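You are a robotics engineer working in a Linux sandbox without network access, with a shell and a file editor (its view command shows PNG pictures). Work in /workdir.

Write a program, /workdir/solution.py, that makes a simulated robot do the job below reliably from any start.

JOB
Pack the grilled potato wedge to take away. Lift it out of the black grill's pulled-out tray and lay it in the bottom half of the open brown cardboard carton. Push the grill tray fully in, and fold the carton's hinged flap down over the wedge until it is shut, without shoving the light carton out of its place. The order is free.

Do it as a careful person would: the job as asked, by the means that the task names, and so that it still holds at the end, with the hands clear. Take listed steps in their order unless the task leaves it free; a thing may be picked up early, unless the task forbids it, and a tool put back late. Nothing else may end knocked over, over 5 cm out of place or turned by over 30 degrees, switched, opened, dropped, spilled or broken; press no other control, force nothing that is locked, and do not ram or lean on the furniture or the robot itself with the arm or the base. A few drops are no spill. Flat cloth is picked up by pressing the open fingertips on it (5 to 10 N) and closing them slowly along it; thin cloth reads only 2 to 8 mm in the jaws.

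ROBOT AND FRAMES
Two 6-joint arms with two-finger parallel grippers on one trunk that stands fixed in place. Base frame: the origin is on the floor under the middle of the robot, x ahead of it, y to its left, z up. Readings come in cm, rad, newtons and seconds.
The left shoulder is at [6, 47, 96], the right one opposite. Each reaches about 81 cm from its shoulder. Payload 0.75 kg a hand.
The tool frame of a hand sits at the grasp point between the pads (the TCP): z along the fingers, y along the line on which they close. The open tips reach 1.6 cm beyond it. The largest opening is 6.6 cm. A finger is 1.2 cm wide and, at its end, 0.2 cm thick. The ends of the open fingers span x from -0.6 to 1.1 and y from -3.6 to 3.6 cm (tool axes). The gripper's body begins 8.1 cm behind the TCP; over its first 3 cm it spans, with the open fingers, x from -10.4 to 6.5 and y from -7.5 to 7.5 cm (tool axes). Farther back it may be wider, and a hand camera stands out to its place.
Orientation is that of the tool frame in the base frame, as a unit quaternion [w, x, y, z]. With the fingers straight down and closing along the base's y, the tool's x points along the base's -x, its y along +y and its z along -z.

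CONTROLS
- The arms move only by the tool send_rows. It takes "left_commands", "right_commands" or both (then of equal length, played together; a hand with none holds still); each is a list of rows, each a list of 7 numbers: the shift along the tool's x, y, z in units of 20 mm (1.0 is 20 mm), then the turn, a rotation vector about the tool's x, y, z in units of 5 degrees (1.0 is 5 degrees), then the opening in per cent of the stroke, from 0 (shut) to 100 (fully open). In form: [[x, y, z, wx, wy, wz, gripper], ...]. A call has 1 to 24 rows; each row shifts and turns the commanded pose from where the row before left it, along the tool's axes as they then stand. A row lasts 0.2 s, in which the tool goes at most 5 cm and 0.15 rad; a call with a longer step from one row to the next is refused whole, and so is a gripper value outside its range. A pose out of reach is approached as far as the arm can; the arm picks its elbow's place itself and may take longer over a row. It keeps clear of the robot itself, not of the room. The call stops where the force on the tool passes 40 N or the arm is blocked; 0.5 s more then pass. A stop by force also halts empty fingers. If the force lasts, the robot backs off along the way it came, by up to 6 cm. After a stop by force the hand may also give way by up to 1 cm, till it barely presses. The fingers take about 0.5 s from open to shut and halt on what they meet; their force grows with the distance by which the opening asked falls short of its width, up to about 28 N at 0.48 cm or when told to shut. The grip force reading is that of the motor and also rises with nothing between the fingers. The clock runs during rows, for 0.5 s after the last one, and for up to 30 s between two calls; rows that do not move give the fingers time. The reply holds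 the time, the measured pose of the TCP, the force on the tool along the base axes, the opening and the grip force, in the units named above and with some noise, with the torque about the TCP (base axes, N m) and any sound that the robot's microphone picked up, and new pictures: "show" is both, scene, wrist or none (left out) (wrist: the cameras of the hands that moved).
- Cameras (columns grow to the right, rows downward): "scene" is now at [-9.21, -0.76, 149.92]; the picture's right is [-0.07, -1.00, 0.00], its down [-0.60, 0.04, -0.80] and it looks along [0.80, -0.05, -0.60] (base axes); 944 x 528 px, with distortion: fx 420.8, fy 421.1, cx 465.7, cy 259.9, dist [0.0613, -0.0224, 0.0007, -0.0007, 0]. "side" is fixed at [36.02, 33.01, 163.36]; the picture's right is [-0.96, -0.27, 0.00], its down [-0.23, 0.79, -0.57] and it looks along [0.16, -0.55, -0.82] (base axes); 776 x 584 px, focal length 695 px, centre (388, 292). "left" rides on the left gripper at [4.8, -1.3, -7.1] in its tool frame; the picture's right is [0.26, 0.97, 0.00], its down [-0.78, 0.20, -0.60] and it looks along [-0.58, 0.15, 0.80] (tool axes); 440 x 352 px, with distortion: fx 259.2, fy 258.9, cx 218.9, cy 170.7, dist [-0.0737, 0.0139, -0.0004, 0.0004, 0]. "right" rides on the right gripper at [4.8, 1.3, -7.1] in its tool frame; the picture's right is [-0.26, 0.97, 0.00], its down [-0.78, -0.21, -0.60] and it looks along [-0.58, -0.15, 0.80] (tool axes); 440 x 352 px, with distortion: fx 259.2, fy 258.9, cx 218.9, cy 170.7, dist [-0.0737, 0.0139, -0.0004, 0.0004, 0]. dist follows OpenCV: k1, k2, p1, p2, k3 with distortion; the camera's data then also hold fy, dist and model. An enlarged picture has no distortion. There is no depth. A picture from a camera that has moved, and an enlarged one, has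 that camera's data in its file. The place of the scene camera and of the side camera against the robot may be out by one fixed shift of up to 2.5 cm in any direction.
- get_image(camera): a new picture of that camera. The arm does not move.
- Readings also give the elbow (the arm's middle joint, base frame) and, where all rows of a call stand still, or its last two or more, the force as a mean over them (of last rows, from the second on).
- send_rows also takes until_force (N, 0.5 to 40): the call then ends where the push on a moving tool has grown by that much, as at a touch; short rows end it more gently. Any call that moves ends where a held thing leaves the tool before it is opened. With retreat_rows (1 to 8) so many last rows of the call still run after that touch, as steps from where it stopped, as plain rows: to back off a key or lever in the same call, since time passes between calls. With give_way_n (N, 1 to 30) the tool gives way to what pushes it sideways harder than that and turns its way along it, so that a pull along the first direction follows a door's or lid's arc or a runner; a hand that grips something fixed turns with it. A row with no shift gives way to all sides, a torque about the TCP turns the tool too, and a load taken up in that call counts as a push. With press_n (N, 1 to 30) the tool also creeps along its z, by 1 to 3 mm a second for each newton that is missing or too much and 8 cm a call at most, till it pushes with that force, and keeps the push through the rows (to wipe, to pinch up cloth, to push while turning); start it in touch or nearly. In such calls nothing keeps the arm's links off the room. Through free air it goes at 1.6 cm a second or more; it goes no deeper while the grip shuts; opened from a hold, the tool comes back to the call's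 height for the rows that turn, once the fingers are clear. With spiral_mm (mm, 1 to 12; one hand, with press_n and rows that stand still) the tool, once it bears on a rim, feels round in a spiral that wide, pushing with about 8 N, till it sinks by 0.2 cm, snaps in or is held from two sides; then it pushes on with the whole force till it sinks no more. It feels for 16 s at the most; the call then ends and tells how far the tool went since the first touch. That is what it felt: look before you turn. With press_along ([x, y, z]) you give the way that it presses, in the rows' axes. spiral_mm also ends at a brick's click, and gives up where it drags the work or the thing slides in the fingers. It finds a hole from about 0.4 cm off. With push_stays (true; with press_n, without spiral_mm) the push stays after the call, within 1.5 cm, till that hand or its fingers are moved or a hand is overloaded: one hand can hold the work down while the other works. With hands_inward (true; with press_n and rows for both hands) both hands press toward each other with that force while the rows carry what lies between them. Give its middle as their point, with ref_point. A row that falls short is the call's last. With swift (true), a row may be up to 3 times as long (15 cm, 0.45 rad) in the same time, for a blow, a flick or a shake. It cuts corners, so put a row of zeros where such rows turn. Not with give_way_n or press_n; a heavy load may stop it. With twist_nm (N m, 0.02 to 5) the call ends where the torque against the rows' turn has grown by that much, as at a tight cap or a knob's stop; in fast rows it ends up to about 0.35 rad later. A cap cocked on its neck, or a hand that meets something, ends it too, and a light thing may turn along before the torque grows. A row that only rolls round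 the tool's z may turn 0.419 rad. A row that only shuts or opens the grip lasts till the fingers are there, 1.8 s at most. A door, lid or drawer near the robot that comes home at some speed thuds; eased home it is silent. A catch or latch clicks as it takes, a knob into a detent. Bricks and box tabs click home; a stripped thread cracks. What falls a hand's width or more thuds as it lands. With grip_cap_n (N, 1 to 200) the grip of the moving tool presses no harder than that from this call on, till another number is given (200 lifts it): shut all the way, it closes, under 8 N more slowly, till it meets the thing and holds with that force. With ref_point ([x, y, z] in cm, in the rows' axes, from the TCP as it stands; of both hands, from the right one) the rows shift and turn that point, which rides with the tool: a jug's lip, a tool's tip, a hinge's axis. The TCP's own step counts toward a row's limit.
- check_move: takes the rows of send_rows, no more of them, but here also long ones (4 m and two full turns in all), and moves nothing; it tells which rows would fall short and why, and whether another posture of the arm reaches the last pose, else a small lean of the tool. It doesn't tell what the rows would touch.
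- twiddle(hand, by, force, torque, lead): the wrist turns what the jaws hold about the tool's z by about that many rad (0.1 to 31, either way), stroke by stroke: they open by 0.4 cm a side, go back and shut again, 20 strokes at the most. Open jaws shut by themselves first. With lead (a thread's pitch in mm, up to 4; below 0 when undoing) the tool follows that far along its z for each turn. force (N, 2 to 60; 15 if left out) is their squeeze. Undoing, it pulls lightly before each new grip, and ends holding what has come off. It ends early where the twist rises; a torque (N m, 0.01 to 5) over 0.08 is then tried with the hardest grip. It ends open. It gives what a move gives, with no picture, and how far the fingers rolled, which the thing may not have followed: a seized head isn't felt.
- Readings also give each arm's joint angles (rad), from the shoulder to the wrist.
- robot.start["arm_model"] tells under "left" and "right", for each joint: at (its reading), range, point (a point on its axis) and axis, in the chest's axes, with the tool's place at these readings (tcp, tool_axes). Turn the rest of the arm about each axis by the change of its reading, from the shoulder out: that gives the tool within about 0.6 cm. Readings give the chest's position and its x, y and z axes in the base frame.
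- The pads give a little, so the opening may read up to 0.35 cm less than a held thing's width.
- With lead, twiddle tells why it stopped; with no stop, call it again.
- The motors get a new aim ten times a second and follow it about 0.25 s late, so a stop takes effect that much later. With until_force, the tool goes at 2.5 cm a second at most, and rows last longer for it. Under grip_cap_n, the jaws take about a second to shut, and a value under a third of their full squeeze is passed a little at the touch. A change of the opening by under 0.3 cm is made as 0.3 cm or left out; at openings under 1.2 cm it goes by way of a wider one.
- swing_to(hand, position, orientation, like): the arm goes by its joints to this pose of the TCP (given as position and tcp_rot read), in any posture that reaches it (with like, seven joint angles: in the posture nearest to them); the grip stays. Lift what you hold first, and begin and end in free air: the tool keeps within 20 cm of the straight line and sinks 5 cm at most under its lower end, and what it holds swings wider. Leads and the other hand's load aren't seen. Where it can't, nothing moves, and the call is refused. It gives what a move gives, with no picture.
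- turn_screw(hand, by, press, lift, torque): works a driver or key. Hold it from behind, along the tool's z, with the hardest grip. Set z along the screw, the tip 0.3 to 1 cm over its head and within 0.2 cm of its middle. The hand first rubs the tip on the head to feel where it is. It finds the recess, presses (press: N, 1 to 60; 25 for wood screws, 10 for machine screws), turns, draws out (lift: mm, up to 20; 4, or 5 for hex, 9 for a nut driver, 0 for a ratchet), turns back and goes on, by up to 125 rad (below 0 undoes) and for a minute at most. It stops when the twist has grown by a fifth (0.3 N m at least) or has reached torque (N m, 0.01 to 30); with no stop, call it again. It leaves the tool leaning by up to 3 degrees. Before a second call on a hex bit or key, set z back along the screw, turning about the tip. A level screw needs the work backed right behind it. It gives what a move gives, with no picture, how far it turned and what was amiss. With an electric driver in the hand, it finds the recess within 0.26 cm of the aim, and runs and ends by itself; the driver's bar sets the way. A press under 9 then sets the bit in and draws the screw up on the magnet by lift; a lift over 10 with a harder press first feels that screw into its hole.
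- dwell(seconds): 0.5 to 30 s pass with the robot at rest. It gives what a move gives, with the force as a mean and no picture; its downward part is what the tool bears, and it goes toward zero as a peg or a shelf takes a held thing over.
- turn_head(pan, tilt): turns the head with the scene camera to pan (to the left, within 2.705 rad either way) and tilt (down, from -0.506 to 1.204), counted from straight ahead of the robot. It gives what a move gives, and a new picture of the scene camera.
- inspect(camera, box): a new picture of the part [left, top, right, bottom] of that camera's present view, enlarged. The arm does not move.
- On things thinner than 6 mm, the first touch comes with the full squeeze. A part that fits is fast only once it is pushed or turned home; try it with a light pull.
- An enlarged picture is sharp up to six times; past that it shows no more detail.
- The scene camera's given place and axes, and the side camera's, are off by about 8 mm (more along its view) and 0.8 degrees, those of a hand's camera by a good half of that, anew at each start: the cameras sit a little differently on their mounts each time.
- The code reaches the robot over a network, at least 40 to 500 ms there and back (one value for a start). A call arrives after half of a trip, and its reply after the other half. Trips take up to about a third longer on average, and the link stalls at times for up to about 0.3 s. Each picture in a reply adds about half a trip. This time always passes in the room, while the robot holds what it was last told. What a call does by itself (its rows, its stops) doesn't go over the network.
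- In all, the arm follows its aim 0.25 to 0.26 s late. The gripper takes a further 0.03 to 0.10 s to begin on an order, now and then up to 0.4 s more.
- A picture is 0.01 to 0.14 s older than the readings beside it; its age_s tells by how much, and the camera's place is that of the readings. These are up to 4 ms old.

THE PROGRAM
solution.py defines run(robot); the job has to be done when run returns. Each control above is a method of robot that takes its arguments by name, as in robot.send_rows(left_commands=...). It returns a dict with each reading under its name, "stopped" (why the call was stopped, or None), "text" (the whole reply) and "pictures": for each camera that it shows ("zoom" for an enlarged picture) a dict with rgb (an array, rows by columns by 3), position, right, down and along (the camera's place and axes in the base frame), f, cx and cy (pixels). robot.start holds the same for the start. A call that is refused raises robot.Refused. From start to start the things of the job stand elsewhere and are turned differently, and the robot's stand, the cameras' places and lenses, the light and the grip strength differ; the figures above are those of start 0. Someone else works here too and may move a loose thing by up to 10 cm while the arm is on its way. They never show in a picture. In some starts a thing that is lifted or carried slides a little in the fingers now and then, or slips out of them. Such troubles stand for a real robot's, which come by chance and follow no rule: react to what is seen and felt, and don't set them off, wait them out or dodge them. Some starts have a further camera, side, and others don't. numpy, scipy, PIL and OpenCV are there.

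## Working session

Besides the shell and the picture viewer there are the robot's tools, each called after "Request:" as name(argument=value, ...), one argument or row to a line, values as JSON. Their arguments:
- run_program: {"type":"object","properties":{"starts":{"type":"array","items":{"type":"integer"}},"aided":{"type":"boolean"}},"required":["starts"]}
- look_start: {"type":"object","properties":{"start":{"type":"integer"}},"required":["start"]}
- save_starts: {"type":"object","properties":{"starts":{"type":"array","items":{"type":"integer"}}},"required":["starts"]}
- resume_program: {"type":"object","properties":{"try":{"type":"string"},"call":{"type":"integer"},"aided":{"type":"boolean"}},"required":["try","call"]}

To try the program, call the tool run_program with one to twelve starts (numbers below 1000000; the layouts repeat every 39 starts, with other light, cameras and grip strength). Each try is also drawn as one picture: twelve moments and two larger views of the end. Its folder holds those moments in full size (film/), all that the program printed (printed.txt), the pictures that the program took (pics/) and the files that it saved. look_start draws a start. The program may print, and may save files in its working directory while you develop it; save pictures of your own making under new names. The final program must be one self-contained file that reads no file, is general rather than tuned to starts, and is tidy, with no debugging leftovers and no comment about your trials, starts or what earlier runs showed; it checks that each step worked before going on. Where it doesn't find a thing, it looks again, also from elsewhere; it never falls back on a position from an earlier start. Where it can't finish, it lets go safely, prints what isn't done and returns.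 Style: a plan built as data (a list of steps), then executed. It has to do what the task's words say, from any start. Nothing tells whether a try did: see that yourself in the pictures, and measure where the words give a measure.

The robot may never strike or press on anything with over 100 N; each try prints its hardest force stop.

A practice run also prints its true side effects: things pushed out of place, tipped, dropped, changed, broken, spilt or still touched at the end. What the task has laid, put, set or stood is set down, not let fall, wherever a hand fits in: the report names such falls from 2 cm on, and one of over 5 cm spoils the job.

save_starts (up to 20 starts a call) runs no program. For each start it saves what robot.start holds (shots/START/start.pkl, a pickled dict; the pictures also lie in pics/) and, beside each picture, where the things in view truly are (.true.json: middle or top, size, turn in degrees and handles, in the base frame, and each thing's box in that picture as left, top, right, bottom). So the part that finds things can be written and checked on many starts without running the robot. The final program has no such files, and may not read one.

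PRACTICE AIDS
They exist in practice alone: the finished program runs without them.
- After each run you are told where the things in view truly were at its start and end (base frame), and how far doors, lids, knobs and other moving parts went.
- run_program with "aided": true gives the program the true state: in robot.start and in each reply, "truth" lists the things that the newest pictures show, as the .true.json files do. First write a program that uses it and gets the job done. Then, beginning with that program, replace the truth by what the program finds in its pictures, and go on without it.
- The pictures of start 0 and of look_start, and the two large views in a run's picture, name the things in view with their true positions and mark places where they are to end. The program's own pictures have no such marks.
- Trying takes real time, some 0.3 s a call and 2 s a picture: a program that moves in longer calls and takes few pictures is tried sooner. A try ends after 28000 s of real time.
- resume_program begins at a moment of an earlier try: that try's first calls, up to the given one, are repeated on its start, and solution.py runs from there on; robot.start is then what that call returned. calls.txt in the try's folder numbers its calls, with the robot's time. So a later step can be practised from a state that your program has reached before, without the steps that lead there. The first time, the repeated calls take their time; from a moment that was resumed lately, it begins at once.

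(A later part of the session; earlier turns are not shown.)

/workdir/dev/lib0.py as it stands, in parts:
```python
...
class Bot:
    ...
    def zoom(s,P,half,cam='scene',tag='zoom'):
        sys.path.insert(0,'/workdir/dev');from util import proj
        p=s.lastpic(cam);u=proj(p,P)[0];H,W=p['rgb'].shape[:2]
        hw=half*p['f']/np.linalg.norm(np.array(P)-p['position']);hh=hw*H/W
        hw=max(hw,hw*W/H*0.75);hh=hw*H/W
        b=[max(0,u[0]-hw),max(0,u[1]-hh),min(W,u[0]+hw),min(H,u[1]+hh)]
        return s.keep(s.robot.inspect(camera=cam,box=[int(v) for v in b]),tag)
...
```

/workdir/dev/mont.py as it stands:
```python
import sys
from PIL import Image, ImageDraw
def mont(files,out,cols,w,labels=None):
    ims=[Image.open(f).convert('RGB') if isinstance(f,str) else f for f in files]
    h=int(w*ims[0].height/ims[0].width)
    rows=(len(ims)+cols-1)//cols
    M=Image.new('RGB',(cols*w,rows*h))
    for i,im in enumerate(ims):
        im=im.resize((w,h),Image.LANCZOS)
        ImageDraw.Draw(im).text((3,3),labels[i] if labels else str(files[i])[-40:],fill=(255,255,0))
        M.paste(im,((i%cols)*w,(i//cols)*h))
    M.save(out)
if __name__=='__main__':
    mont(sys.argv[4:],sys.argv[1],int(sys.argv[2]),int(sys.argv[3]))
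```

View /tmp/a.png

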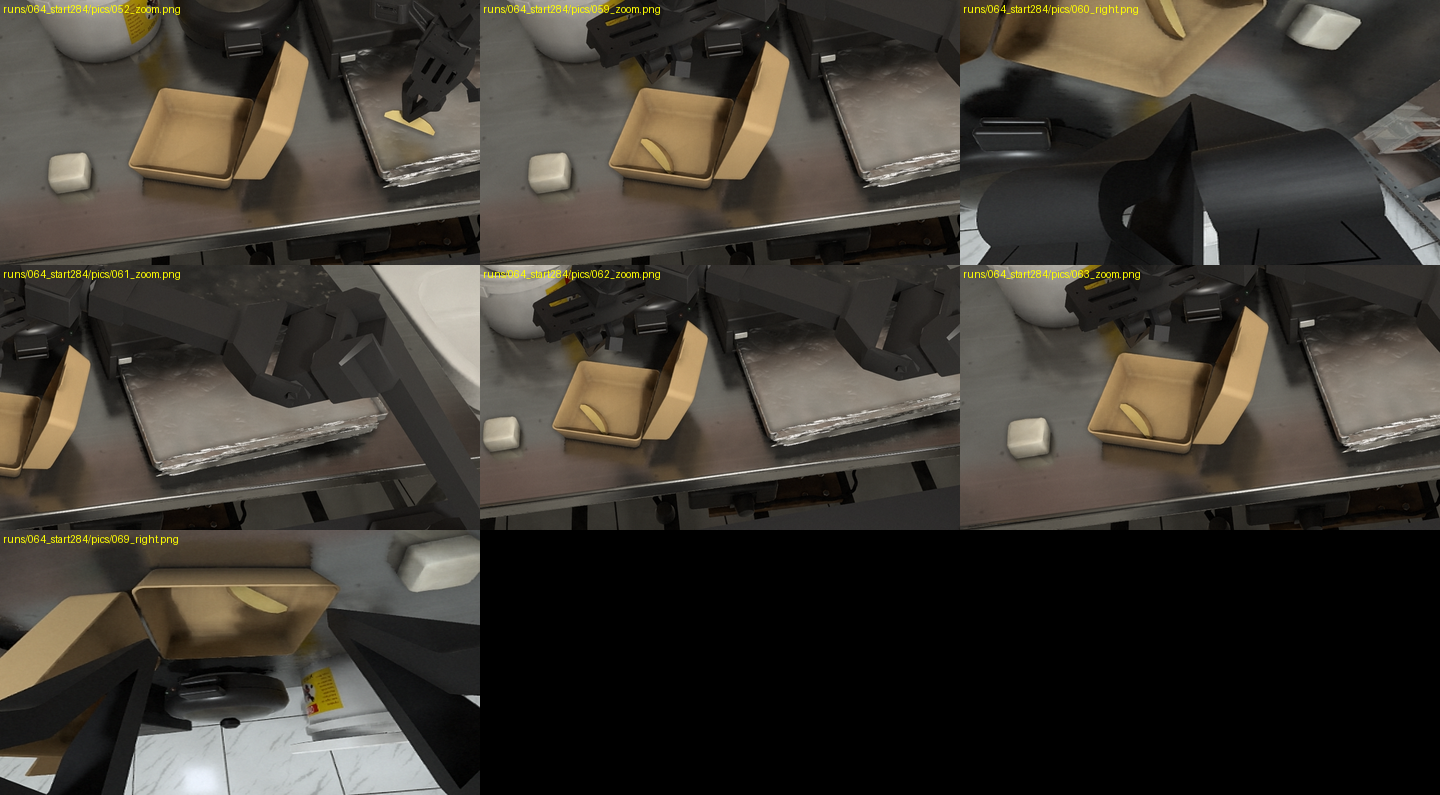

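Request:
run_program(
  starts=[312,314,319,320,322,324,325,327,329,331,334,337],
)

```text
start 312: the program ran to its end; ended at 260 s after 201 calls; force stops 0; side effects: none; picture: runs/065_start312/film.png
truly, at the start (base frame, cm): potato wedge middle [56.2, -23.2, 82.7], turned 135.0 degrees; burger box top [49.1, 3.9, 80.2], turned -72.0 degrees; grill tray middle [50.2, -35.2, 82.2], slid to 17.0 (shut 0.0, open 19.0); burger box lid middle [59.8, 7.4, 89.0], turned to 110.2 degrees (shut 0.0, open 165.0); burger box middle [49.1, 3.9, 81.8], turned -72.0 degrees; white cheese piece middle [48.0, 20.0, 81.5], turned -90.0 degrees
truly, at the end (base frame, cm): potato wedge middle [49.4, 3.4, 81.1], turned -167.0 degrees; burger box top [49.3, 3.3, 80.2], turned -72.0 degrees; grill tray middle [67.2, -34.1, 82.2], slid to 0.0 (shut 0.0, open 19.0); burger box lid middle [49.3, 3.3, 86.2], turned to -0.0 degrees (shut 0.0, open 165.0); mince toast middle [53.0, 77.0, 97.8], turned -20.0 degrees; glass plate middle [53.0, 77.0, 96.7], turned -90.0 degrees; white cheese piece middle [48.0, 20.0, 81.5], turned -90.0 degrees
truly, parts that move: grill tray slides from 0 (shut) to 190 (open) mm: 170 at the start, -0 to 190 on the way, 0 at the end; burger box lid turns from 0 (shut) to 165 (open) degrees: 110.2 at the start, -0 to 111.5 on the way, -0 at the end; waffle iron lid turns from 0 (shut) to 84 (open) degrees: -0 at the start, -0 to -0 on the way, -0 at the end; olive tongs arm turns from 0 (shut) to 7 (open) degrees: -0 at the start, -0 to -0 on the way, -0 at the end; grill switch turns from -26 (shut) to 26 (open) degrees: -26 at the start, -26 to -26 on the way, -26 at the end
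Done: the wedge is in the carton, the tray is in and the flap is shut.

start 314: the program ran to its end; ended at 307 s after 218 calls; force stops 0; side effects: none; picture: runs/065_start314/film.png
truly, at the start (base frame, cm): potato wedge middle [41.9, -36.8, 82.7], turned -65.0 degrees; burger box top [41.5, 3.3, 80.2], turned 89.0 degrees; grill tray middle [40.2, -35.2, 82.2], slid to 17.0 (shut 0.0, open 19.0); burger box lid middle [30.2, 3.6, 89.0], turned to 110.2 degrees (shut 0.0, open 165.0); burger box middle [41.5, 3.3, 81.8], turned 89.0 degrees; white cheese piece middle [38.0, 20.0, 81.5], turned -90.0 degrees; party grill middle [61.5, -34.0, 84.6], turned -86.0 degrees; pail lid middle [65.8, 13.4, 95.9], turned -90.0 degrees; waffle iron lid middle [63.2, -3.5, 86.5], turned to -0.0 degrees (shut 0.0, open 84.0); waffle iron middle [62.8, -3.5, 83.0], turned -90.0 degrees; olive tongs arm middle [64.7, 18.5, 88.8], turned to -0.0 degrees (shut 0.0, open 7.0)
truly, at the end (base frame, cm): potato wedge middle [41.9, 3.3, 81.1], turned 167.0 degrees; burger box top [41.7, 2.7, 80.2], turned 88.0 degrees; grill tray middle [57.2, -34.1, 82.2], slid to 0.0 (shut 0.0, open 19.0); burger box lid middle [41.8, 2.7, 86.2], turned to -0.0 degrees (shut 0.0, open 165.0); white cheese piece middle [38.0, 20.0, 81.5], turned -90.0 degrees; baking tray middle [53.5, 77.5, 96.2], turned 0.0 degrees; grill switch middle [66.9, -54.7, 84.5], turned to -26.0 degrees (shut -26.0, open 26.0); party grill middle [61.5, -34.0, 84.6], turned -86.0 degrees
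truly, parts that move: grill tray slides from 0 (shut) to 190 (open) mm: 170 at the start, -0 to 170 on the way, 0 at the end; burger box lid turns from 0 (shut) to 165 (open) degrees: 110.2 at the start, -0 to 111.2 on the way, -0 at the end; waffle iron lid turns from 0 (shut) to 84 (open) degrees: -0 at the start, -0 to -0 on the way, -0 at the end; olive tongs arm turns from 0 (shut) to 7 (open) degrees: -0 at the start, -0 to -0 on the way, -0 at the end; grill switch turns from -26 (shut) to 26 (open) degrees: -26 at the start, -26 to -26 on the way, -26 at the end
lay the wedge in the carton: the right arm was stopped: stopped in row 16 (right hand): the held thing left the tool; the commanded pose is now the measured one
Done: the wedge is in the carton, the tray is in and the flap is shut.

start 319: the program ran to its end; ended at 177 s after 138 calls; force stops 0; side effects: none; picture: runs/065_start319/film.png
truly, at the start (base frame, cm): potato wedge middle [35.8, -20.8, 82.7], turned -135.0 degrees; burger box top [30.4, -6.2, 80.2], turned 19.0 degrees; grill tray middle [35.2, -35.2, 82.2], slid to 17.0 (shut 0.0, open 19.0); burger box lid middle [26.7, 4.4, 89.0], turned to 110.2 degrees (shut 0.0, open 165.0); mince toast middle [38.0, 77.0, 97.8], turned -20.0 degrees; glass plate middle [38.0, 77.0, 96.7], turned -90.0 degrees; party grill middle [56.5, -34.0, 84.6], turned -86.0 degrees; baking tray middle [48.5, 77.5, 96.2], turned 0.0 degrees; tongs middle [57.1, 77.9, 97.5], turned -20.0 degrees; food box middle [57.8, 78.5, 98.9], turned 0.0 degrees; olive tongs middle [61.6, 20.4, 90.7], turned -85.0 degrees; white cheese piece middle [33.0, 20.0, 81.5], turned -90.0 degrees; tongs arm middle [59.1, 79.6, 97.4], turned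 to -0.0 degrees (shut 0.0, open 15.0); olive tongs arm middle [59.7, 18.5, 88.8], turned to -0.0 degrees (shut 0.0, open 7.0); pail lid middle [60.8, 13.4, 95.9], turned -90.0 degrees; olives pail middle [61.0, 16.8, 87.5], turned -28.0 degrees
truly, at the end (base frame, cm): potato wedge middle [30.8, -6.9, 81.1], turned -88.0 degrees; burger box top [31.4, -6.3, 80.2], turned 20.0 degrees; grill tray middle [52.2, -34.0, 82.2], slid to 0.0 (shut 0.0, open 19.0); burger box lid middle [31.4, -6.4, 86.2], turned to -0.0 degrees (shut 0.0, open 165.0); mince toast middle [38.0, 77.0, 97.8], turned -20.0 degrees; glass plate middle [38.0, 77.0, 96.7], turned -90.0 degrees; party grill middle [56.5, -34.0, 84.6], turned -86.0 degrees; baking tray middle [48.5, 77.5, 96.2], turned 0.0 degrees; white cheese piece middle [33.0, 20.0, 81.5], turned -90.0 degrees; olive tongs middle [61.6, 20.4, 90.7], turned -85.0 degrees; tongs middle [57.1, 77.9, 97.5], turned -20.0 degrees; olive tongs arm middle [59.7, 18.5, 88.8], turned to -0.0 degrees (shut 0.0, open 7.0)
truly, parts that move: grill tray slides from 0 (shut) to 190 (open) mm: 170 at the start, -0 to 170.1 on the way, 0 at the end; burger box lid turns from 0 (shut) to 165 (open) degrees: 110.2 at the start, -0 to 112.1 on the way, -0 at the end; tongs arm turns from 0 (shut) to 15 (open) degrees: -0 at the start, -0 to -0 on the way, -0 at the end; olive tongs arm turns from 0 (shut) to 7 (open) degrees: -0 at the start, -0 to -0 on the way, -0 at the end; grill switch turns from -26 (shut) to 26 (open) degrees: -26 at the start, -26 to -26 on the way, -26 at the end; waffle iron lid turns from 0 (shut) to 84 (open) degrees: -0 at the start, -0 to -0 on the way, -0 at the end
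Done: the wedge is in the carton, the tray is in and the flap is shut.

start 320: the program ran to its end; ended at 330 s after 211 calls; force stops 0; side effects: none; picture: runs/065_start320/film.png
truly, at the start (base frame, cm): potato wedge middle [44.5, -28.0, 82.7], turned -23.0 degrees; burger box top [36.1, -2.8, 80.2], turned -6.0 degrees; grill tray middle [40.2, -35.2, 82.2], slid to 17.0 (shut 0.0, open 19.0); burger box lid middle [37.3, 8.4, 89.0], turned to 110.2 degrees (shut 0.0, open 165.0); burger box middle [36.1, -2.8, 81.8], turned -6.0 degrees; white cheese piece middle [38.0, 20.0, 81.5], turned -90.0 degrees; pail lid middle [65.8, 13.4, 95.9], turned -90.0 degrees; waffle iron lid middle [63.2, -3.5, 86.5], turned to -0.0 degrees (shut 0.0, open 84.0); waffle iron middle [62.8, -3.5, 83.0], turned -90.0 degrees; olive tongs arm middle [64.7, 18.5, 88.8], turned to -0.0 degrees (shut 0.0, open 7.0); olives pail middle [66.0, 16.8, 87.5], turned -28.0 degrees; olive tongs middle [66.6, 20.4, 90.7], turned -85.0 degrees; party grill middle [61.5, -34.0, 84.6], turned -86.0 degrees
truly, at the end (base frame, cm): potato wedge middle [36.0, -4.6, 81.1], turned -16.0 degrees; burger box top [36.3, -2.6, 80.2], turned -6.0 degrees; grill tray middle [57.2, -34.1, 82.2], slid to 0.0 (shut 0.0, open 19.0); burger box lid middle [36.3, -2.7, 86.2], turned to -0.0 degrees (shut 0.0, open 165.0); mince toast middle [43.0, 77.0, 97.8], turned -20.0 degrees; glass plate middle [43.0, 77.0, 96.7], turned -90.0 degrees; white cheese piece middle [38.0, 20.0, 81.5], turned -90.0 degrees; baking tray middle [53.5, 77.5, 96.2], turned 0.0 degrees
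truly, parts that move: grill tray slides from 0 (shut) to 190 (open) mm: 170 at the start, -0 to 170.4 on the way, 0 at the end; burger box lid turns from 0 (shut) to 165 (open) degrees: 110.2 at the start, -0 to 110.9 on the way, -0 at the end; waffle iron lid turns from 0 (shut) to 84 (open) degrees: -0 at the start, -0 to -0 on the way, -0 at the end; olive tongs arm turns from 0 (shut) to 7 (open) degrees: -0 at the start, -0 to -0 on the way, -0 at the end; grill switch turns from -26 (shut) to 26 (open) degrees: -26 at the start, -26 to -26 on the way, -26 at the end
lift the wedge out: the right arm was stopped: stopped in row 8 (right hand): the held thing left the tool; the commanded pose is now the measured one
Done: the wedge is in the carton, the tray is in and the flap is shut.

start 322: the program ran to its end; ended at 244 s after 177 calls; force stops 0; side effects: none; picture: runs/065_start322/film.png
truly, at the start (base frame, cm): potato wedge middle [37.8, -24.9, 82.7], turned 143.0 degrees; burger box top [28.1, -9.0, 80.2], turned 16.0 degrees; grill tray middle [35.2, -35.2, 82.2], slid to 17.0 (shut 0.0, open 19.0); burger box lid middle [25.0, 1.8, 89.0], turned to 110.2 degrees (shut 0.0, open 165.0); mince toast middle [38.0, 77.0, 97.8], turned -20.0 degrees; glass plate middle [38.0, 77.0, 96.7], turned -90.0 degrees; baking tray middle [48.5, 77.5, 96.2], turned 0.0 degrees; tongs middle [57.1, 77.9, 97.5], turned -20.0 degrees; party grill middle [56.5, -34.0, 84.6], turned -86.0 degrees; food box middle [57.8, 78.5, 98.9], turned 0.0 degrees; olive tongs middle [61.6, 20.4, 90.7], turned -85.0 degrees; white cheese piece middle [33.0, 20.0, 81.5], turned -90.0 degrees; tongs arm middle [59.1, 79.6, 97.4], turned to -0.0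 degrees (shut 0.0, open 15.0); olive tongs arm middle [59.7, 18.5, 88.8], turned to -0.0 degrees (shut 0.0, open 7.0); pail lid middle [60.8, 13.4, 95.9], turned -90.0 degrees; burger box middle [28.1, -9.0, 81.8], turned 16.0 degrees
truly, at the end (base frame, cm): potato wedge middle [28.7, -9.8, 81.1], turned 153.0 degrees; burger box top [28.3, -9.1, 80.2], turned 17.0 degrees; grill tray middle [52.2, -34.0, 82.2], slid to 0.0 (shut 0.0, open 19.0); burger box lid middle [28.3, -9.2, 86.2], turned to -0.0 degrees (shut 0.0, open 165.0); mince toast middle [38.0, 77.0, 97.8], turned -20.0 degrees; glass plate middle [38.0, 77.0, 96.7], turned -90.0 degrees; baking tray middle [48.5, 77.5, 96.2], turned 0.0 degrees; grill switch middle [62.0, -54.7, 84.5], turned to -26.0 degrees (shut -26.0, open 26.0); white cheese piece middle [33.0, 20.0, 81.5], turned -90.0 degrees; party grill middle [56.5, -34.0, 84.6], turned -86.0 degrees; olive tongs middle [61.6, 20.4, 90.7], turned -85.0 degrees; tongs middle [57.1, 77.9, 97.5], turned -20.0 degrees; olive tongs arm middle [59.7, 18.5, 88.8], turned to -0.0 degrees (shut 0.0, open 7.0); pail lid middle [60.8, 13.4, 95.9], turned -90.0 degrees; food box middle [57.8, 78.5, 98.9], turned 0.0 degrees
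truly, parts that move: grill tray slides from 0 (shut) to 190 (open) mm: 170 at the start, -0 to 170 on the way, 0 at the end; burger box lid turns from 0 (shut) to 165 (open) degrees: 110.2 at the start, 0 to 111 on the way, -0 at the end; tongs arm turns from 0 (shut) to 15 (open) degrees: -0 at the start, -0 to -0 on the way, -0 at the end; olive tongs arm turns from 0 (shut) to 7 (open) degrees: -0 at the start, -0 to -0 on the way, -0 at the end; grill switch turns from -26 (shut) to 26 (open) degrees: -26 at the start, -26 to -26 on the way, -26 at the end; waffle iron lid turns from 0 (shut) to 84 (open) degrees: -0 at the start, -0 to -0 on the way, -0 at the end
lay the wedge in the carton: the right arm was stopped: stopped in row 2 (right hand): the held thing left the tool; the commanded pose is now the measured one
Done: the wedge is in the carton, the tray is in and the flap is shut.

start 324: the program ran to its end; ended at 249 s after 169 calls; force stops 0; side effects: none; picture: runs/065_start324/film.png
truly, at the start (base frame, cm): potato wedge middle [40.0, -30.6, 82.7], turned 57.0 degrees; burger box top [30.4, 3.8, 80.2], turned -97.0 degrees; grill tray middle [35.2, -35.2, 82.2], slid to 17.0 (shut 0.0, open 19.0); burger box lid middle [41.6, 2.4, 89.0], turned to 110.2 degrees (shut 0.0, open 165.0); party grill middle [56.5, -34.0, 84.6], turned -86.0 degrees; mince toast middle [38.0, 77.0, 97.8], turned -20.0 degrees; glass plate middle [38.0, 77.0, 96.7], turned -90.0 degrees; baking tray middle [48.5, 77.5, 96.2], turned 0.0 degrees; tongs middle [57.2, 77.9, 97.5], turned -20.0 degrees; olive tongs middle [61.6, 20.4, 90.7], turned -85.0 degrees; food box middle [57.8, 78.5, 98.9], turned 0.0 degrees; white cheese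 piece middle [33.0, 20.0, 81.5], turned -90.0 degrees; grill switch middle [61.9, -54.7, 84.5], turned to -26.0 degrees (shut -26.0, open 26.0); tongs arm middle [59.2, 79.5, 97.4], turned to -0.0 degrees (shut 0.0, open 15.0); olive tongs arm middle [59.7, 18.5, 88.8], turned to -0.0 degrees (shut 0.0, open 7.0); waffle iron lid middle [58.2, -3.5, 86.5], turned to -0.0 degrees (shut 0.0, open 84.0)
truly, at the end (base frame, cm): potato wedge middle [31.2, 4.1, 81.1], turned 102.0 degrees; burger box top [30.3, 3.7, 80.2], turned -97.0 degrees; grill tray middle [52.2, -34.1, 82.2], slid to 0.0 (shut 0.0, open 19.0); burger box lid middle [30.2, 3.7, 86.2], turned to -0.0 degrees (shut 0.0, open 165.0); mince toast middle [38.0, 77.0, 97.8], turned -20.0 degrees; glass plate middle [38.0, 77.0, 96.7], turned -90.0 degrees; pail lid middle [35.5, 79.5, 131.3], turned -90.0 degrees; baking tray middle [48.5, 77.5, 96.2], turned 0.0 degrees; capers jar middle [49.8, 77.0, 136.4], turned 10.0 degrees; grill switch middle [61.9, -54.7, 84.5], turned to -26.0 degrees (shut -26.0, open 26.0); pail middle [35.5, 79.5, 138.7], turned -70.0 degrees; white cheese piece middle [33.0, 20.0, 81.5], turned -90.0 degrees; party grill middle [56.5, -34.0, 84.6], turned -86.0 degrees; roast peppers jar middle [57.2, 74.0, 136.6], turned -20.0 degrees; olive tongs middle [61.6, 20.4, 90.7], turned -85.0 degrees; tongs middle [57.2, 77.9, 97.5], turned -20.0 degrees
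truly, parts that move: grill tray slides from 0 (shut) to 190 (open) mm: 170 at the start, -0 to 170 on the way, 0 at the end; burger box lid turns from 0 (shut) to 165 (open) degrees: 110.2 at the start, -0 to 110.8 on the way, -0 at the end; grill switch turns from -26 (shut) to 26 (open) degrees: -26 at the start, -26 to -26 on the way, -26 at the end; tongs arm turns from 0 (shut) to 15 (open) degrees: -0 at the start, -0 to -0 on the way, -0 at the end; olive tongs arm turns from 0 (shut) to 7 (open) degrees: -0 at the start, -0 to -0 on the way, -0 at the end; waffle iron lid turns from 0 (shut) to 84 (open) degrees: -0 at the start, -0 to -0 on the way, -0 at the end
lift the wedge out: the right arm was stopped: stopped in row 9 (right hand): the held thing left the tool; the commanded pose is now the measured one
Done: the wedge is in the carton, the tray is in and the flap is shut.

start 325: the program ran to its end; ended at 183 s after 132 calls; force stops 0; side effects: none; picture: runs/065_start325/film.png
truly, at the start (base frame, cm): potato wedge middle [34.5, -42.0, 82.7], turned 54.0 degrees; burger box top [31.9, -10.7, 80.2], turned -41.0 degrees; grill tray middle [35.2, -40.2, 82.2], slid to 17.0 (shut 0.0, open 19.0); burger box lid middle [39.2, -2.1, 89.0], turned to 110.2 degrees (shut 0.0, open 165.0); mince toast middle [38.0, 72.0, 97.8], turned -20.0 degrees; pail lid middle [35.5, 74.5, 131.3], turned -90.0 degrees; glass plate middle [38.0, 72.0, 96.7], turned -90.0 degrees; pail middle [35.5, 74.5, 138.7], turned -70.0 degrees; baking tray middle [48.5, 72.5, 96.2], turned 0.0 degrees; tongs middle [57.2, 72.9, 97.5], turned -20.0 degrees; pizza pan middle [6.0, 74.5, 96.3], turned -50.0 degrees; food box middle [57.8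, 73.5, 98.9], turned 0.0 degrees; burger box middle [31.9, -10.7, 81.8], turned -41.0 degrees; party grill middle [56.5, -39.0, 84.6], turned -86.0 degrees; tongs arm middle [59.2, 74.5, 97.4], turned to -0.0 degrees (shut 0.0, open 15.0)
truly, at the end (base frame, cm): potato wedge middle [31.7, -10.5, 81.1], turned 105.0 degrees; burger box top [31.6, -10.9, 80.2], turned -41.0 degrees; grill tray middle [52.2, -39.1, 82.2], slid to 0.0 (shut 0.0, open 19.0); burger box lid middle [31.5, -11.0, 86.2], turned to -0.0 degrees (shut 0.0, open 165.0); mince toast middle [38.0, 72.0, 97.8], turned -20.0 degrees; pail lid middle [35.5, 74.5, 131.3], turned -90.0 degrees; glass plate middle [38.0, 72.0, 96.7], turned -90.0 degrees; pail middle [35.5, 74.5, 138.7], turned -70.0 degrees; baking tray middle [48.5, 72.5, 96.2], turned 0.0 degrees; party grill middle [56.5, -39.0, 84.6], turned -86.0 degrees; tongs middle [57.2, 72.9, 97.5], turned -20.0 degrees; food box middle [57.8, 73.5, 98.9], turned 0.0 degrees; tongs arm middle [59.2, 74.5, 97.4], turned to -0.0 degrees (shut 0.0, open 15.0)
truly, parts that move: grill tray slides from 0 (shut) to 190 (open) mm: 170 at the start, -0 to 170 on the way, 0 at the end; burger box lid turns from 0 (shut) to 165 (open) degrees: 110.2 at the start, -0 to 111 on the way, -0 at the end; tongs arm turns from 0 (shut) to 15 (open) degrees: -0 at the start, -0 to -0 on the way, -0 at the end; grill switch turns from -26 (shut) to 26 (open) degrees: -26 at the start, -26 to -26 on the way, -26 at the end; waffle iron lid turns from 0 (shut) to 84 (open) degrees: -0 at the start, -0 to -0 on the way, -0 at the end; olive tongs arm turns from 0 (shut) to 7 (open) degrees: -0 at the start, -0 to -0 on the way, -0 at the end
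Done: the wedge is in the carton, the tray is in and the flap is shut.

start 327: the program ran to its end; ended at 195 s after 144 calls; force stops 0; side effects: none; picture: runs/065_start327/film.png
truly, at the start (base frame, cm): potato wedge middle [54.8, -31.2, 82.7], turned -165.0 degrees; burger box top [43.5, 4.6, 80.2], turned -81.0 degrees; grill tray middle [50.2, -35.2, 82.2], slid to 17.0 (shut 0.0, open 19.0); burger box lid middle [54.6, 6.4, 89.0], turned to 110.2 degrees (shut 0.0, open 165.0); burger box middle [43.5, 4.6, 81.8], turned -81.0 degrees; white cheese piece middle [48.0, 20.0, 81.5], turned -90.0 degrees
truly, at the end (base frame, cm): potato wedge middle [44.1, 4.4, 81.1], turned 180.0 degrees; burger box top [43.4, 4.3, 80.2], turned -81.0 degrees; grill tray middle [67.2, -34.1, 82.2], slid to 0.0 (shut 0.0, open 19.0); burger box lid middle [43.4, 4.3, 86.2], turned to -0.0 degrees (shut 0.0, open 165.0); mince toast middle [53.0, 77.0, 97.8], turned -20.0 degrees; glass plate middle [53.0, 77.0, 96.7], turned -90.0 degrees; white cheese piece middle [48.0, 20.0, 81.5], turned -90.0 degrees
truly, parts that move: grill tray slides from 0 (shut) to 190 (open) mm: 170 at the start, -0 to 170 on the way, 0 at the end; burger box lid turns from 0 (shut) to 165 (open) degrees: 110.2 at the start, -0 to 110.4 on the way, -0 at the end; waffle iron lid turns from 0 (shut) to 84 (open) degrees: -0 at the start, -0 to -0 on the way, -0 at the end; olive tongs arm turns from 0 (shut) to 7 (open) degrees: -0 at the start, -0 to -0 on the way, -0 at the end
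Done: the wedge is in the carton, the tray is in and the flap is shut.

start 329: the program ran to its end; ended at 187 s after 134 calls; force stops 0; side effects: none; picture: runs/065_start329/film.png
truly, at the start (base frame, cm): potato wedge middle [41.6, -29.8, 82.7], turned 82.0 degrees; burger box top [47.9, -3.9, 80.2], turned -4.0 degrees; grill tray middle [45.2, -35.2, 82.2], slid to 17.0 (shut 0.0, open 19.0); burger box lid middle [48.7, 7.3, 89.0], turned to 110.2 degrees (shut 0.0, open 165.0); burger box middle [47.9, -3.9, 81.8], turned -4.0 degrees; white cheese piece middle [43.0, 20.0, 81.5], turned -90.0 degrees; pail lid middle [70.8, 13.4, 95.9], turned -90.0 degrees
truly, at the end (base frame, cm): potato wedge middle [47.4, -3.9, 81.1], turned 134.0 degrees; burger box top [47.5, -4.5, 80.2], turned -4.0 degrees; grill tray middle [62.2, -34.0, 82.2], slid to 0.0 (shut 0.0, open 19.0); burger box lid middle [47.5, -4.6, 86.2], turned to -0.0 degrees (shut 0.0, open 165.0); mince toast middle [48.0, 77.0, 97.8], turned -20.0 degrees; glass plate middle [48.0, 77.0, 96.7], turned -90.0 degrees; white cheese piece middle [43.0, 20.0, 81.5], turned -90.0 degrees
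truly, parts that move: grill tray slides from 0 (shut) to 190 (open) mm: 170 at the start, -0 to 170 on the way, 0 at the end; burger box lid turns from 0 (shut) to 165 (open) degrees: 110.2 at the start, -0 to 111.2 on the way, -0 at the end; waffle iron lid turns from 0 (shut) to 84 (open) degrees: -0 at the start, -0 to -0 on the way, -0 at the end; olive tongs arm turns from 0 (shut) to 7 (open) degrees: -0 at the start, -0 to -0 on the way, -0 at the end
Done: the wedge is in the carton, the tray is in and the flap is shut.

start 331: the program ran to its end; ended at 219 s after 131 calls; force stops 0; side effects: none; picture: runs/065_start331/film.png
truly, at the start (base frame, cm): potato wedge middle [40.9, -20.4, 82.7], turned -179.0 degrees; burger box top [35.3, -5.4, 80.2], turned 103.0 degrees; grill tray middle [40.2, -35.2, 82.2], slid to 17.0 (shut 0.0, open 19.0); burger box lid middle [24.3, -8.0, 89.0], turned to 110.2 degrees (shut 0.0, open 165.0); burger box middle [35.3, -5.4, 81.8], turned 103.0 degrees; white cheese piece middle [38.0, 20.0, 81.5], turned -90.0 degrees; party grill middle [61.5, -34.0, 84.6], turned -86.0 degrees; waffle iron lid middle [63.2, -3.5, 86.5], turned to -0.0 degrees (shut 0.0, open 84.0); pail lid middle [65.8, 13.4, 95.9], turned -90.0 degrees; waffle iron middle [62.8, -3.5, 83.0], turned -90.0 degrees; olive tongs arm middle [64.7, 18.5, 88.8], turned to -0.0 degrees (shut 0.0, open 7.0); olives pail middle [66.0, 16.8, 87.5], turned -28.0 degrees
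truly, at the end (base frame, cm): potato wedge middle [35.8, -6.2, 81.1], turned -164.0 degrees; burger box top [35.9, -5.9, 80.2], turned 103.0 degrees; grill tray middle [57.2, -34.0, 82.2], slid to 0.0 (shut 0.0, open 19.0); burger box lid middle [36.0, -5.8, 86.2], turned to -0.0 degrees (shut 0.0, open 165.0); mince toast middle [43.0, 77.0, 97.8], turned -20.0 degrees; glass plate middle [43.0, 77.0, 96.7], turned -90.0 degrees; white cheese piece middle [38.0, 20.0, 81.5], turned -90.0 degrees; baking tray middle [53.5, 77.5, 96.2], turned 0.0 degrees; roast peppers jar middle [62.2, 74.0, 136.6], turned -20.0 degrees
truly, parts that move: grill tray slides from 0 (shut) to 190 (open) mm: 170 at the start, -0 to 170 on the way, 0 at the end; burger box lid turns from 0 (shut) to 165 (open) degrees: 110.2 at the start, 0 to 111 on the way, -0 at the end; waffle iron lid turns from 0 (shut) to 84 (open) degrees: -0 at the start, -0 to -0 on the way, -0 at the end; olive tongs arm turns from 0 (shut) to 7 (open) degrees: -0 at the start, -0 to -0 on the way, -0 at the end
Done: the wedge is in the carton, the tray is in and the flap is shut.

start 334: the program ran to its end; ended at 300 s after 204 calls; force stops 0; side effects: none; picture: runs/065_start334/film.png
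truly, at the start (base frame, cm): potato wedge middle [37.0, -37.1, 82.7], turned -107.0 degrees; burger box top [29.3, -6.3, 80.2], turned -99.0 degrees; grill tray middle [35.2, -35.2, 82.2], slid to 17.0 (shut 0.0, open 19.0); burger box lid middle [40.4, -8.1, 89.0], turned to 110.2 degrees (shut 0.0, open 165.0); mince toast middle [38.0, 77.0, 97.8], turned -20.0 degrees; glass plate middle [38.0, 77.0, 96.7], turned -90.0 degrees; baking tray middle [48.5, 77.5, 96.2], turned 0.0 degrees; tongs middle [57.1, 77.9, 97.5], turned -20.0 degrees; food box middle [57.8, 78.5, 98.9], turned 0.0 degrees; party grill middle [56.5, -34.0, 84.6], turned -86.0 degrees; olive tongs middle [61.6, 20.4, 90.7], turned -85.0 degrees; tongs arm middle [59.1, 79.6, 97.4], turned to -0.0 degrees (shut 0.0, open 15.0); white cheese piece middle [33.0, 20.0, 81.5], turned -90.0 degrees; olive tongs arm middle [59.7, 18.5, 88.8], turned to -0.0 degrees (shut 0.0, open 7.0); pail lid middle [60.8, 13.4, 95.9], turned -90.0 degrees
truly, at the end (base frame, cm): potato wedge middle [28.0, -6.0, 81.1], turned -105.0 degrees; burger box top [29.7, -6.4, 80.2], turned -99.0 degrees; grill tray middle [52.2, -34.0, 82.2], slid to 0.0 (shut 0.0, open 19.0); burger box lid middle [29.6, -6.4, 86.2], turned to -0.0 degrees (shut 0.0, open 165.0); baking tray middle [48.5, 77.5, 96.2], turned 0.0 degrees; white cheese piece middle [33.0, 20.0, 81.5], turned -90.0 degrees; party grill middle [56.5, -34.0, 84.6], turned -86.0 degrees; olive tongs middle [61.6, 20.4, 90.7], turned -85.0 degrees; tongs middle [57.1, 77.9, 97.5], turned -20.0 degrees; olive tongs arm middle [59.7, 18.5, 88.8], turned to -0.0 degrees (shut 0.0, open 7.0); pail lid middle [60.8, 13.4, 95.9], turned -90.0 degrees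; food box middle [57.8, 78.5, 98.9], turned 0.0 degrees
truly, parts that move: grill tray slides from 0 (shut) to 190 (open) mm: 170 at the start, -0 to 172.9 on the way, 0 at the end; burger box lid turns from 0 (shut) to 165 (open) degrees: 110.2 at the start, -0 to 111.4 on the way, -0 at the end; tongs arm turns from 0 (shut) to 15 (open) degrees: -0 at the start, -0 to -0 on the way, -0 at the end; olive tongs arm turns from 0 (shut) to 7 (open) degrees: -0 at the start, -0 to -0 on the way, -0 at the end; waffle iron lid turns from 0 (shut) to 84 (open) degrees: -0 at the start, -0 to -0 on the way, -0 at the end
lay the wedge in the carton: the right arm was stopped: stopped in row 6 (right hand): the held thing left the tool; the commanded pose is now the measured one
Done: the wedge is in the carton, the tray is in and the flap is shut.

start 337: the program ran to its end; ended at 223 s after 178 calls; force stops 0; side effects: none; picture: runs/065_start337/film.png
truly, at the start (base frame, cm): potato wedge middle [44.3, -22.8, 82.7], turned -146.0 degrees; burger box top [37.6, 8.3, 80.2], turned 7.0 degrees; grill tray middle [40.2, -35.2, 82.2], slid to 17.0 (shut 0.0, open 19.0); burger box lid middle [36.3, 19.5, 89.0], turned to 110.2 degrees (shut 0.0, open 165.0); burger box middle [37.6, 8.3, 81.8], turned 7.0 degrees; party grill middle [61.5, -34.0, 84.6], turned -86.0 degrees; pail lid middle [65.8, 13.4, 95.9], turned -90.0 degrees; waffle iron lid middle [63.2, -3.5, 86.5], turned to -0.0 degrees (shut 0.0, open 84.0); waffle iron middle [62.8, -3.5, 83.0], turned -90.0 degrees; olive tongs arm middle [64.7, 18.5, 88.8], turned to -0.0 degrees (shut 0.0, open 7.0); olive tongs middle [66.6, 20.4, 90.7], turned -85.0 degrees; olives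 pail middle [66.0, 16.8, 87.5], turned -28.0 degrees
truly, at the end (base frame, cm): potato wedge middle [38.5, 9.3, 81.1], turned 136.0 degrees; burger box top [37.3, 7.9, 80.2], turned 7.0 degrees; grill tray middle [57.2, -34.0, 82.2], slid to 0.0 (shut 0.0, open 19.0); burger box lid middle [37.3, 7.9, 86.2], turned to -0.0 degrees (shut 0.0, open 165.0); mince toast middle [43.0, 77.0, 97.8], turned -20.0 degrees; glass plate middle [43.0, 77.0, 96.7], turned -90.0 degrees; white cheese piece middle [38.0, 20.0, 81.5], turned -90.0 degrees; baking tray middle [53.5, 77.5, 96.2], turned 0.0 degrees; party grill middle [61.5, -34.0, 84.6], turned -86.0 degrees
truly, parts that move: grill tray slides from 0 (shut) to 190 (open) mm: 170 at the start, -0 to 170 on the way, 0 at the end; burger box lid turns from 0 (shut) to 165 (open) degrees: 110.2 at the start, -0 to 111 on the way, -0 at the end; waffle iron lid turns from 0 (shut) to 84 (open) degrees: -0 at the start, -0 to -0 on the way, -0 at the end; olive tongs arm turns from 0 (shut) to 7 (open) degrees: -0 at the start, -0 to -0 on the way, -0 at the end; grill switch turns from -26 (shut) to 26 (open) degrees: -26 at the start, -26 to -26 on the way, -26 at the end
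Done: the wedge is in the carton, the tray is in and the flap is shut.
```

```bash
cd /workdir; python3 - <<'EOF'
import sys,glob;sys.path.insert(0,'dev')
from mont import mont
rs=sorted(glob.glob('runs/06[45]_start*'))
mont([sorted(glob.glob(r+'/pics/*zoom.png'))[-1] for r in rs],'/tmp/a.png',6,300,[r.split('_')[1] for r in rs])
EOF
cmp solution.py dev/final_v39.py && echo same; python3 -m py_compile solution.py && echo compiles; awk 'length>120' solution.py | wc -l; grep -nE 'open\(|pickle|truth|imwrite|\.save|print\(|#.*(start [0-9]|trial|run [0-9])' solution.py; python3 -m pyflakes solution.py 2>&1 | head
```

```text
same
compiles
0
1842:        print(f"{step.name}: {trouble}")
1881:        print("Not done: " + "; ".join(sorted(undone)))
1883:        print("Done: the wedge is in the carton, the tray is in and the flap is shut.")
python3.13: No module named pyflakes
```

View /tmp/a.png

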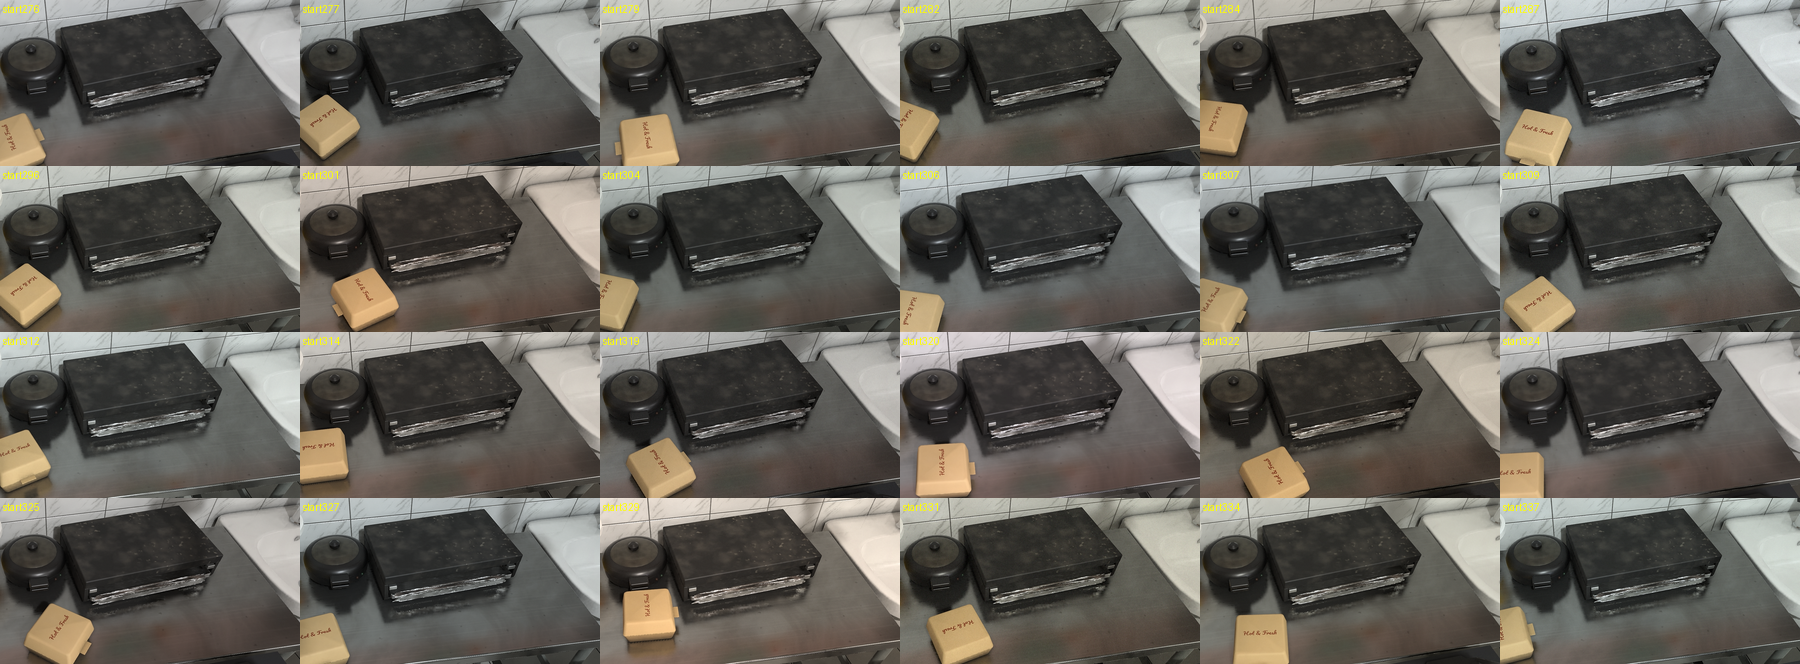

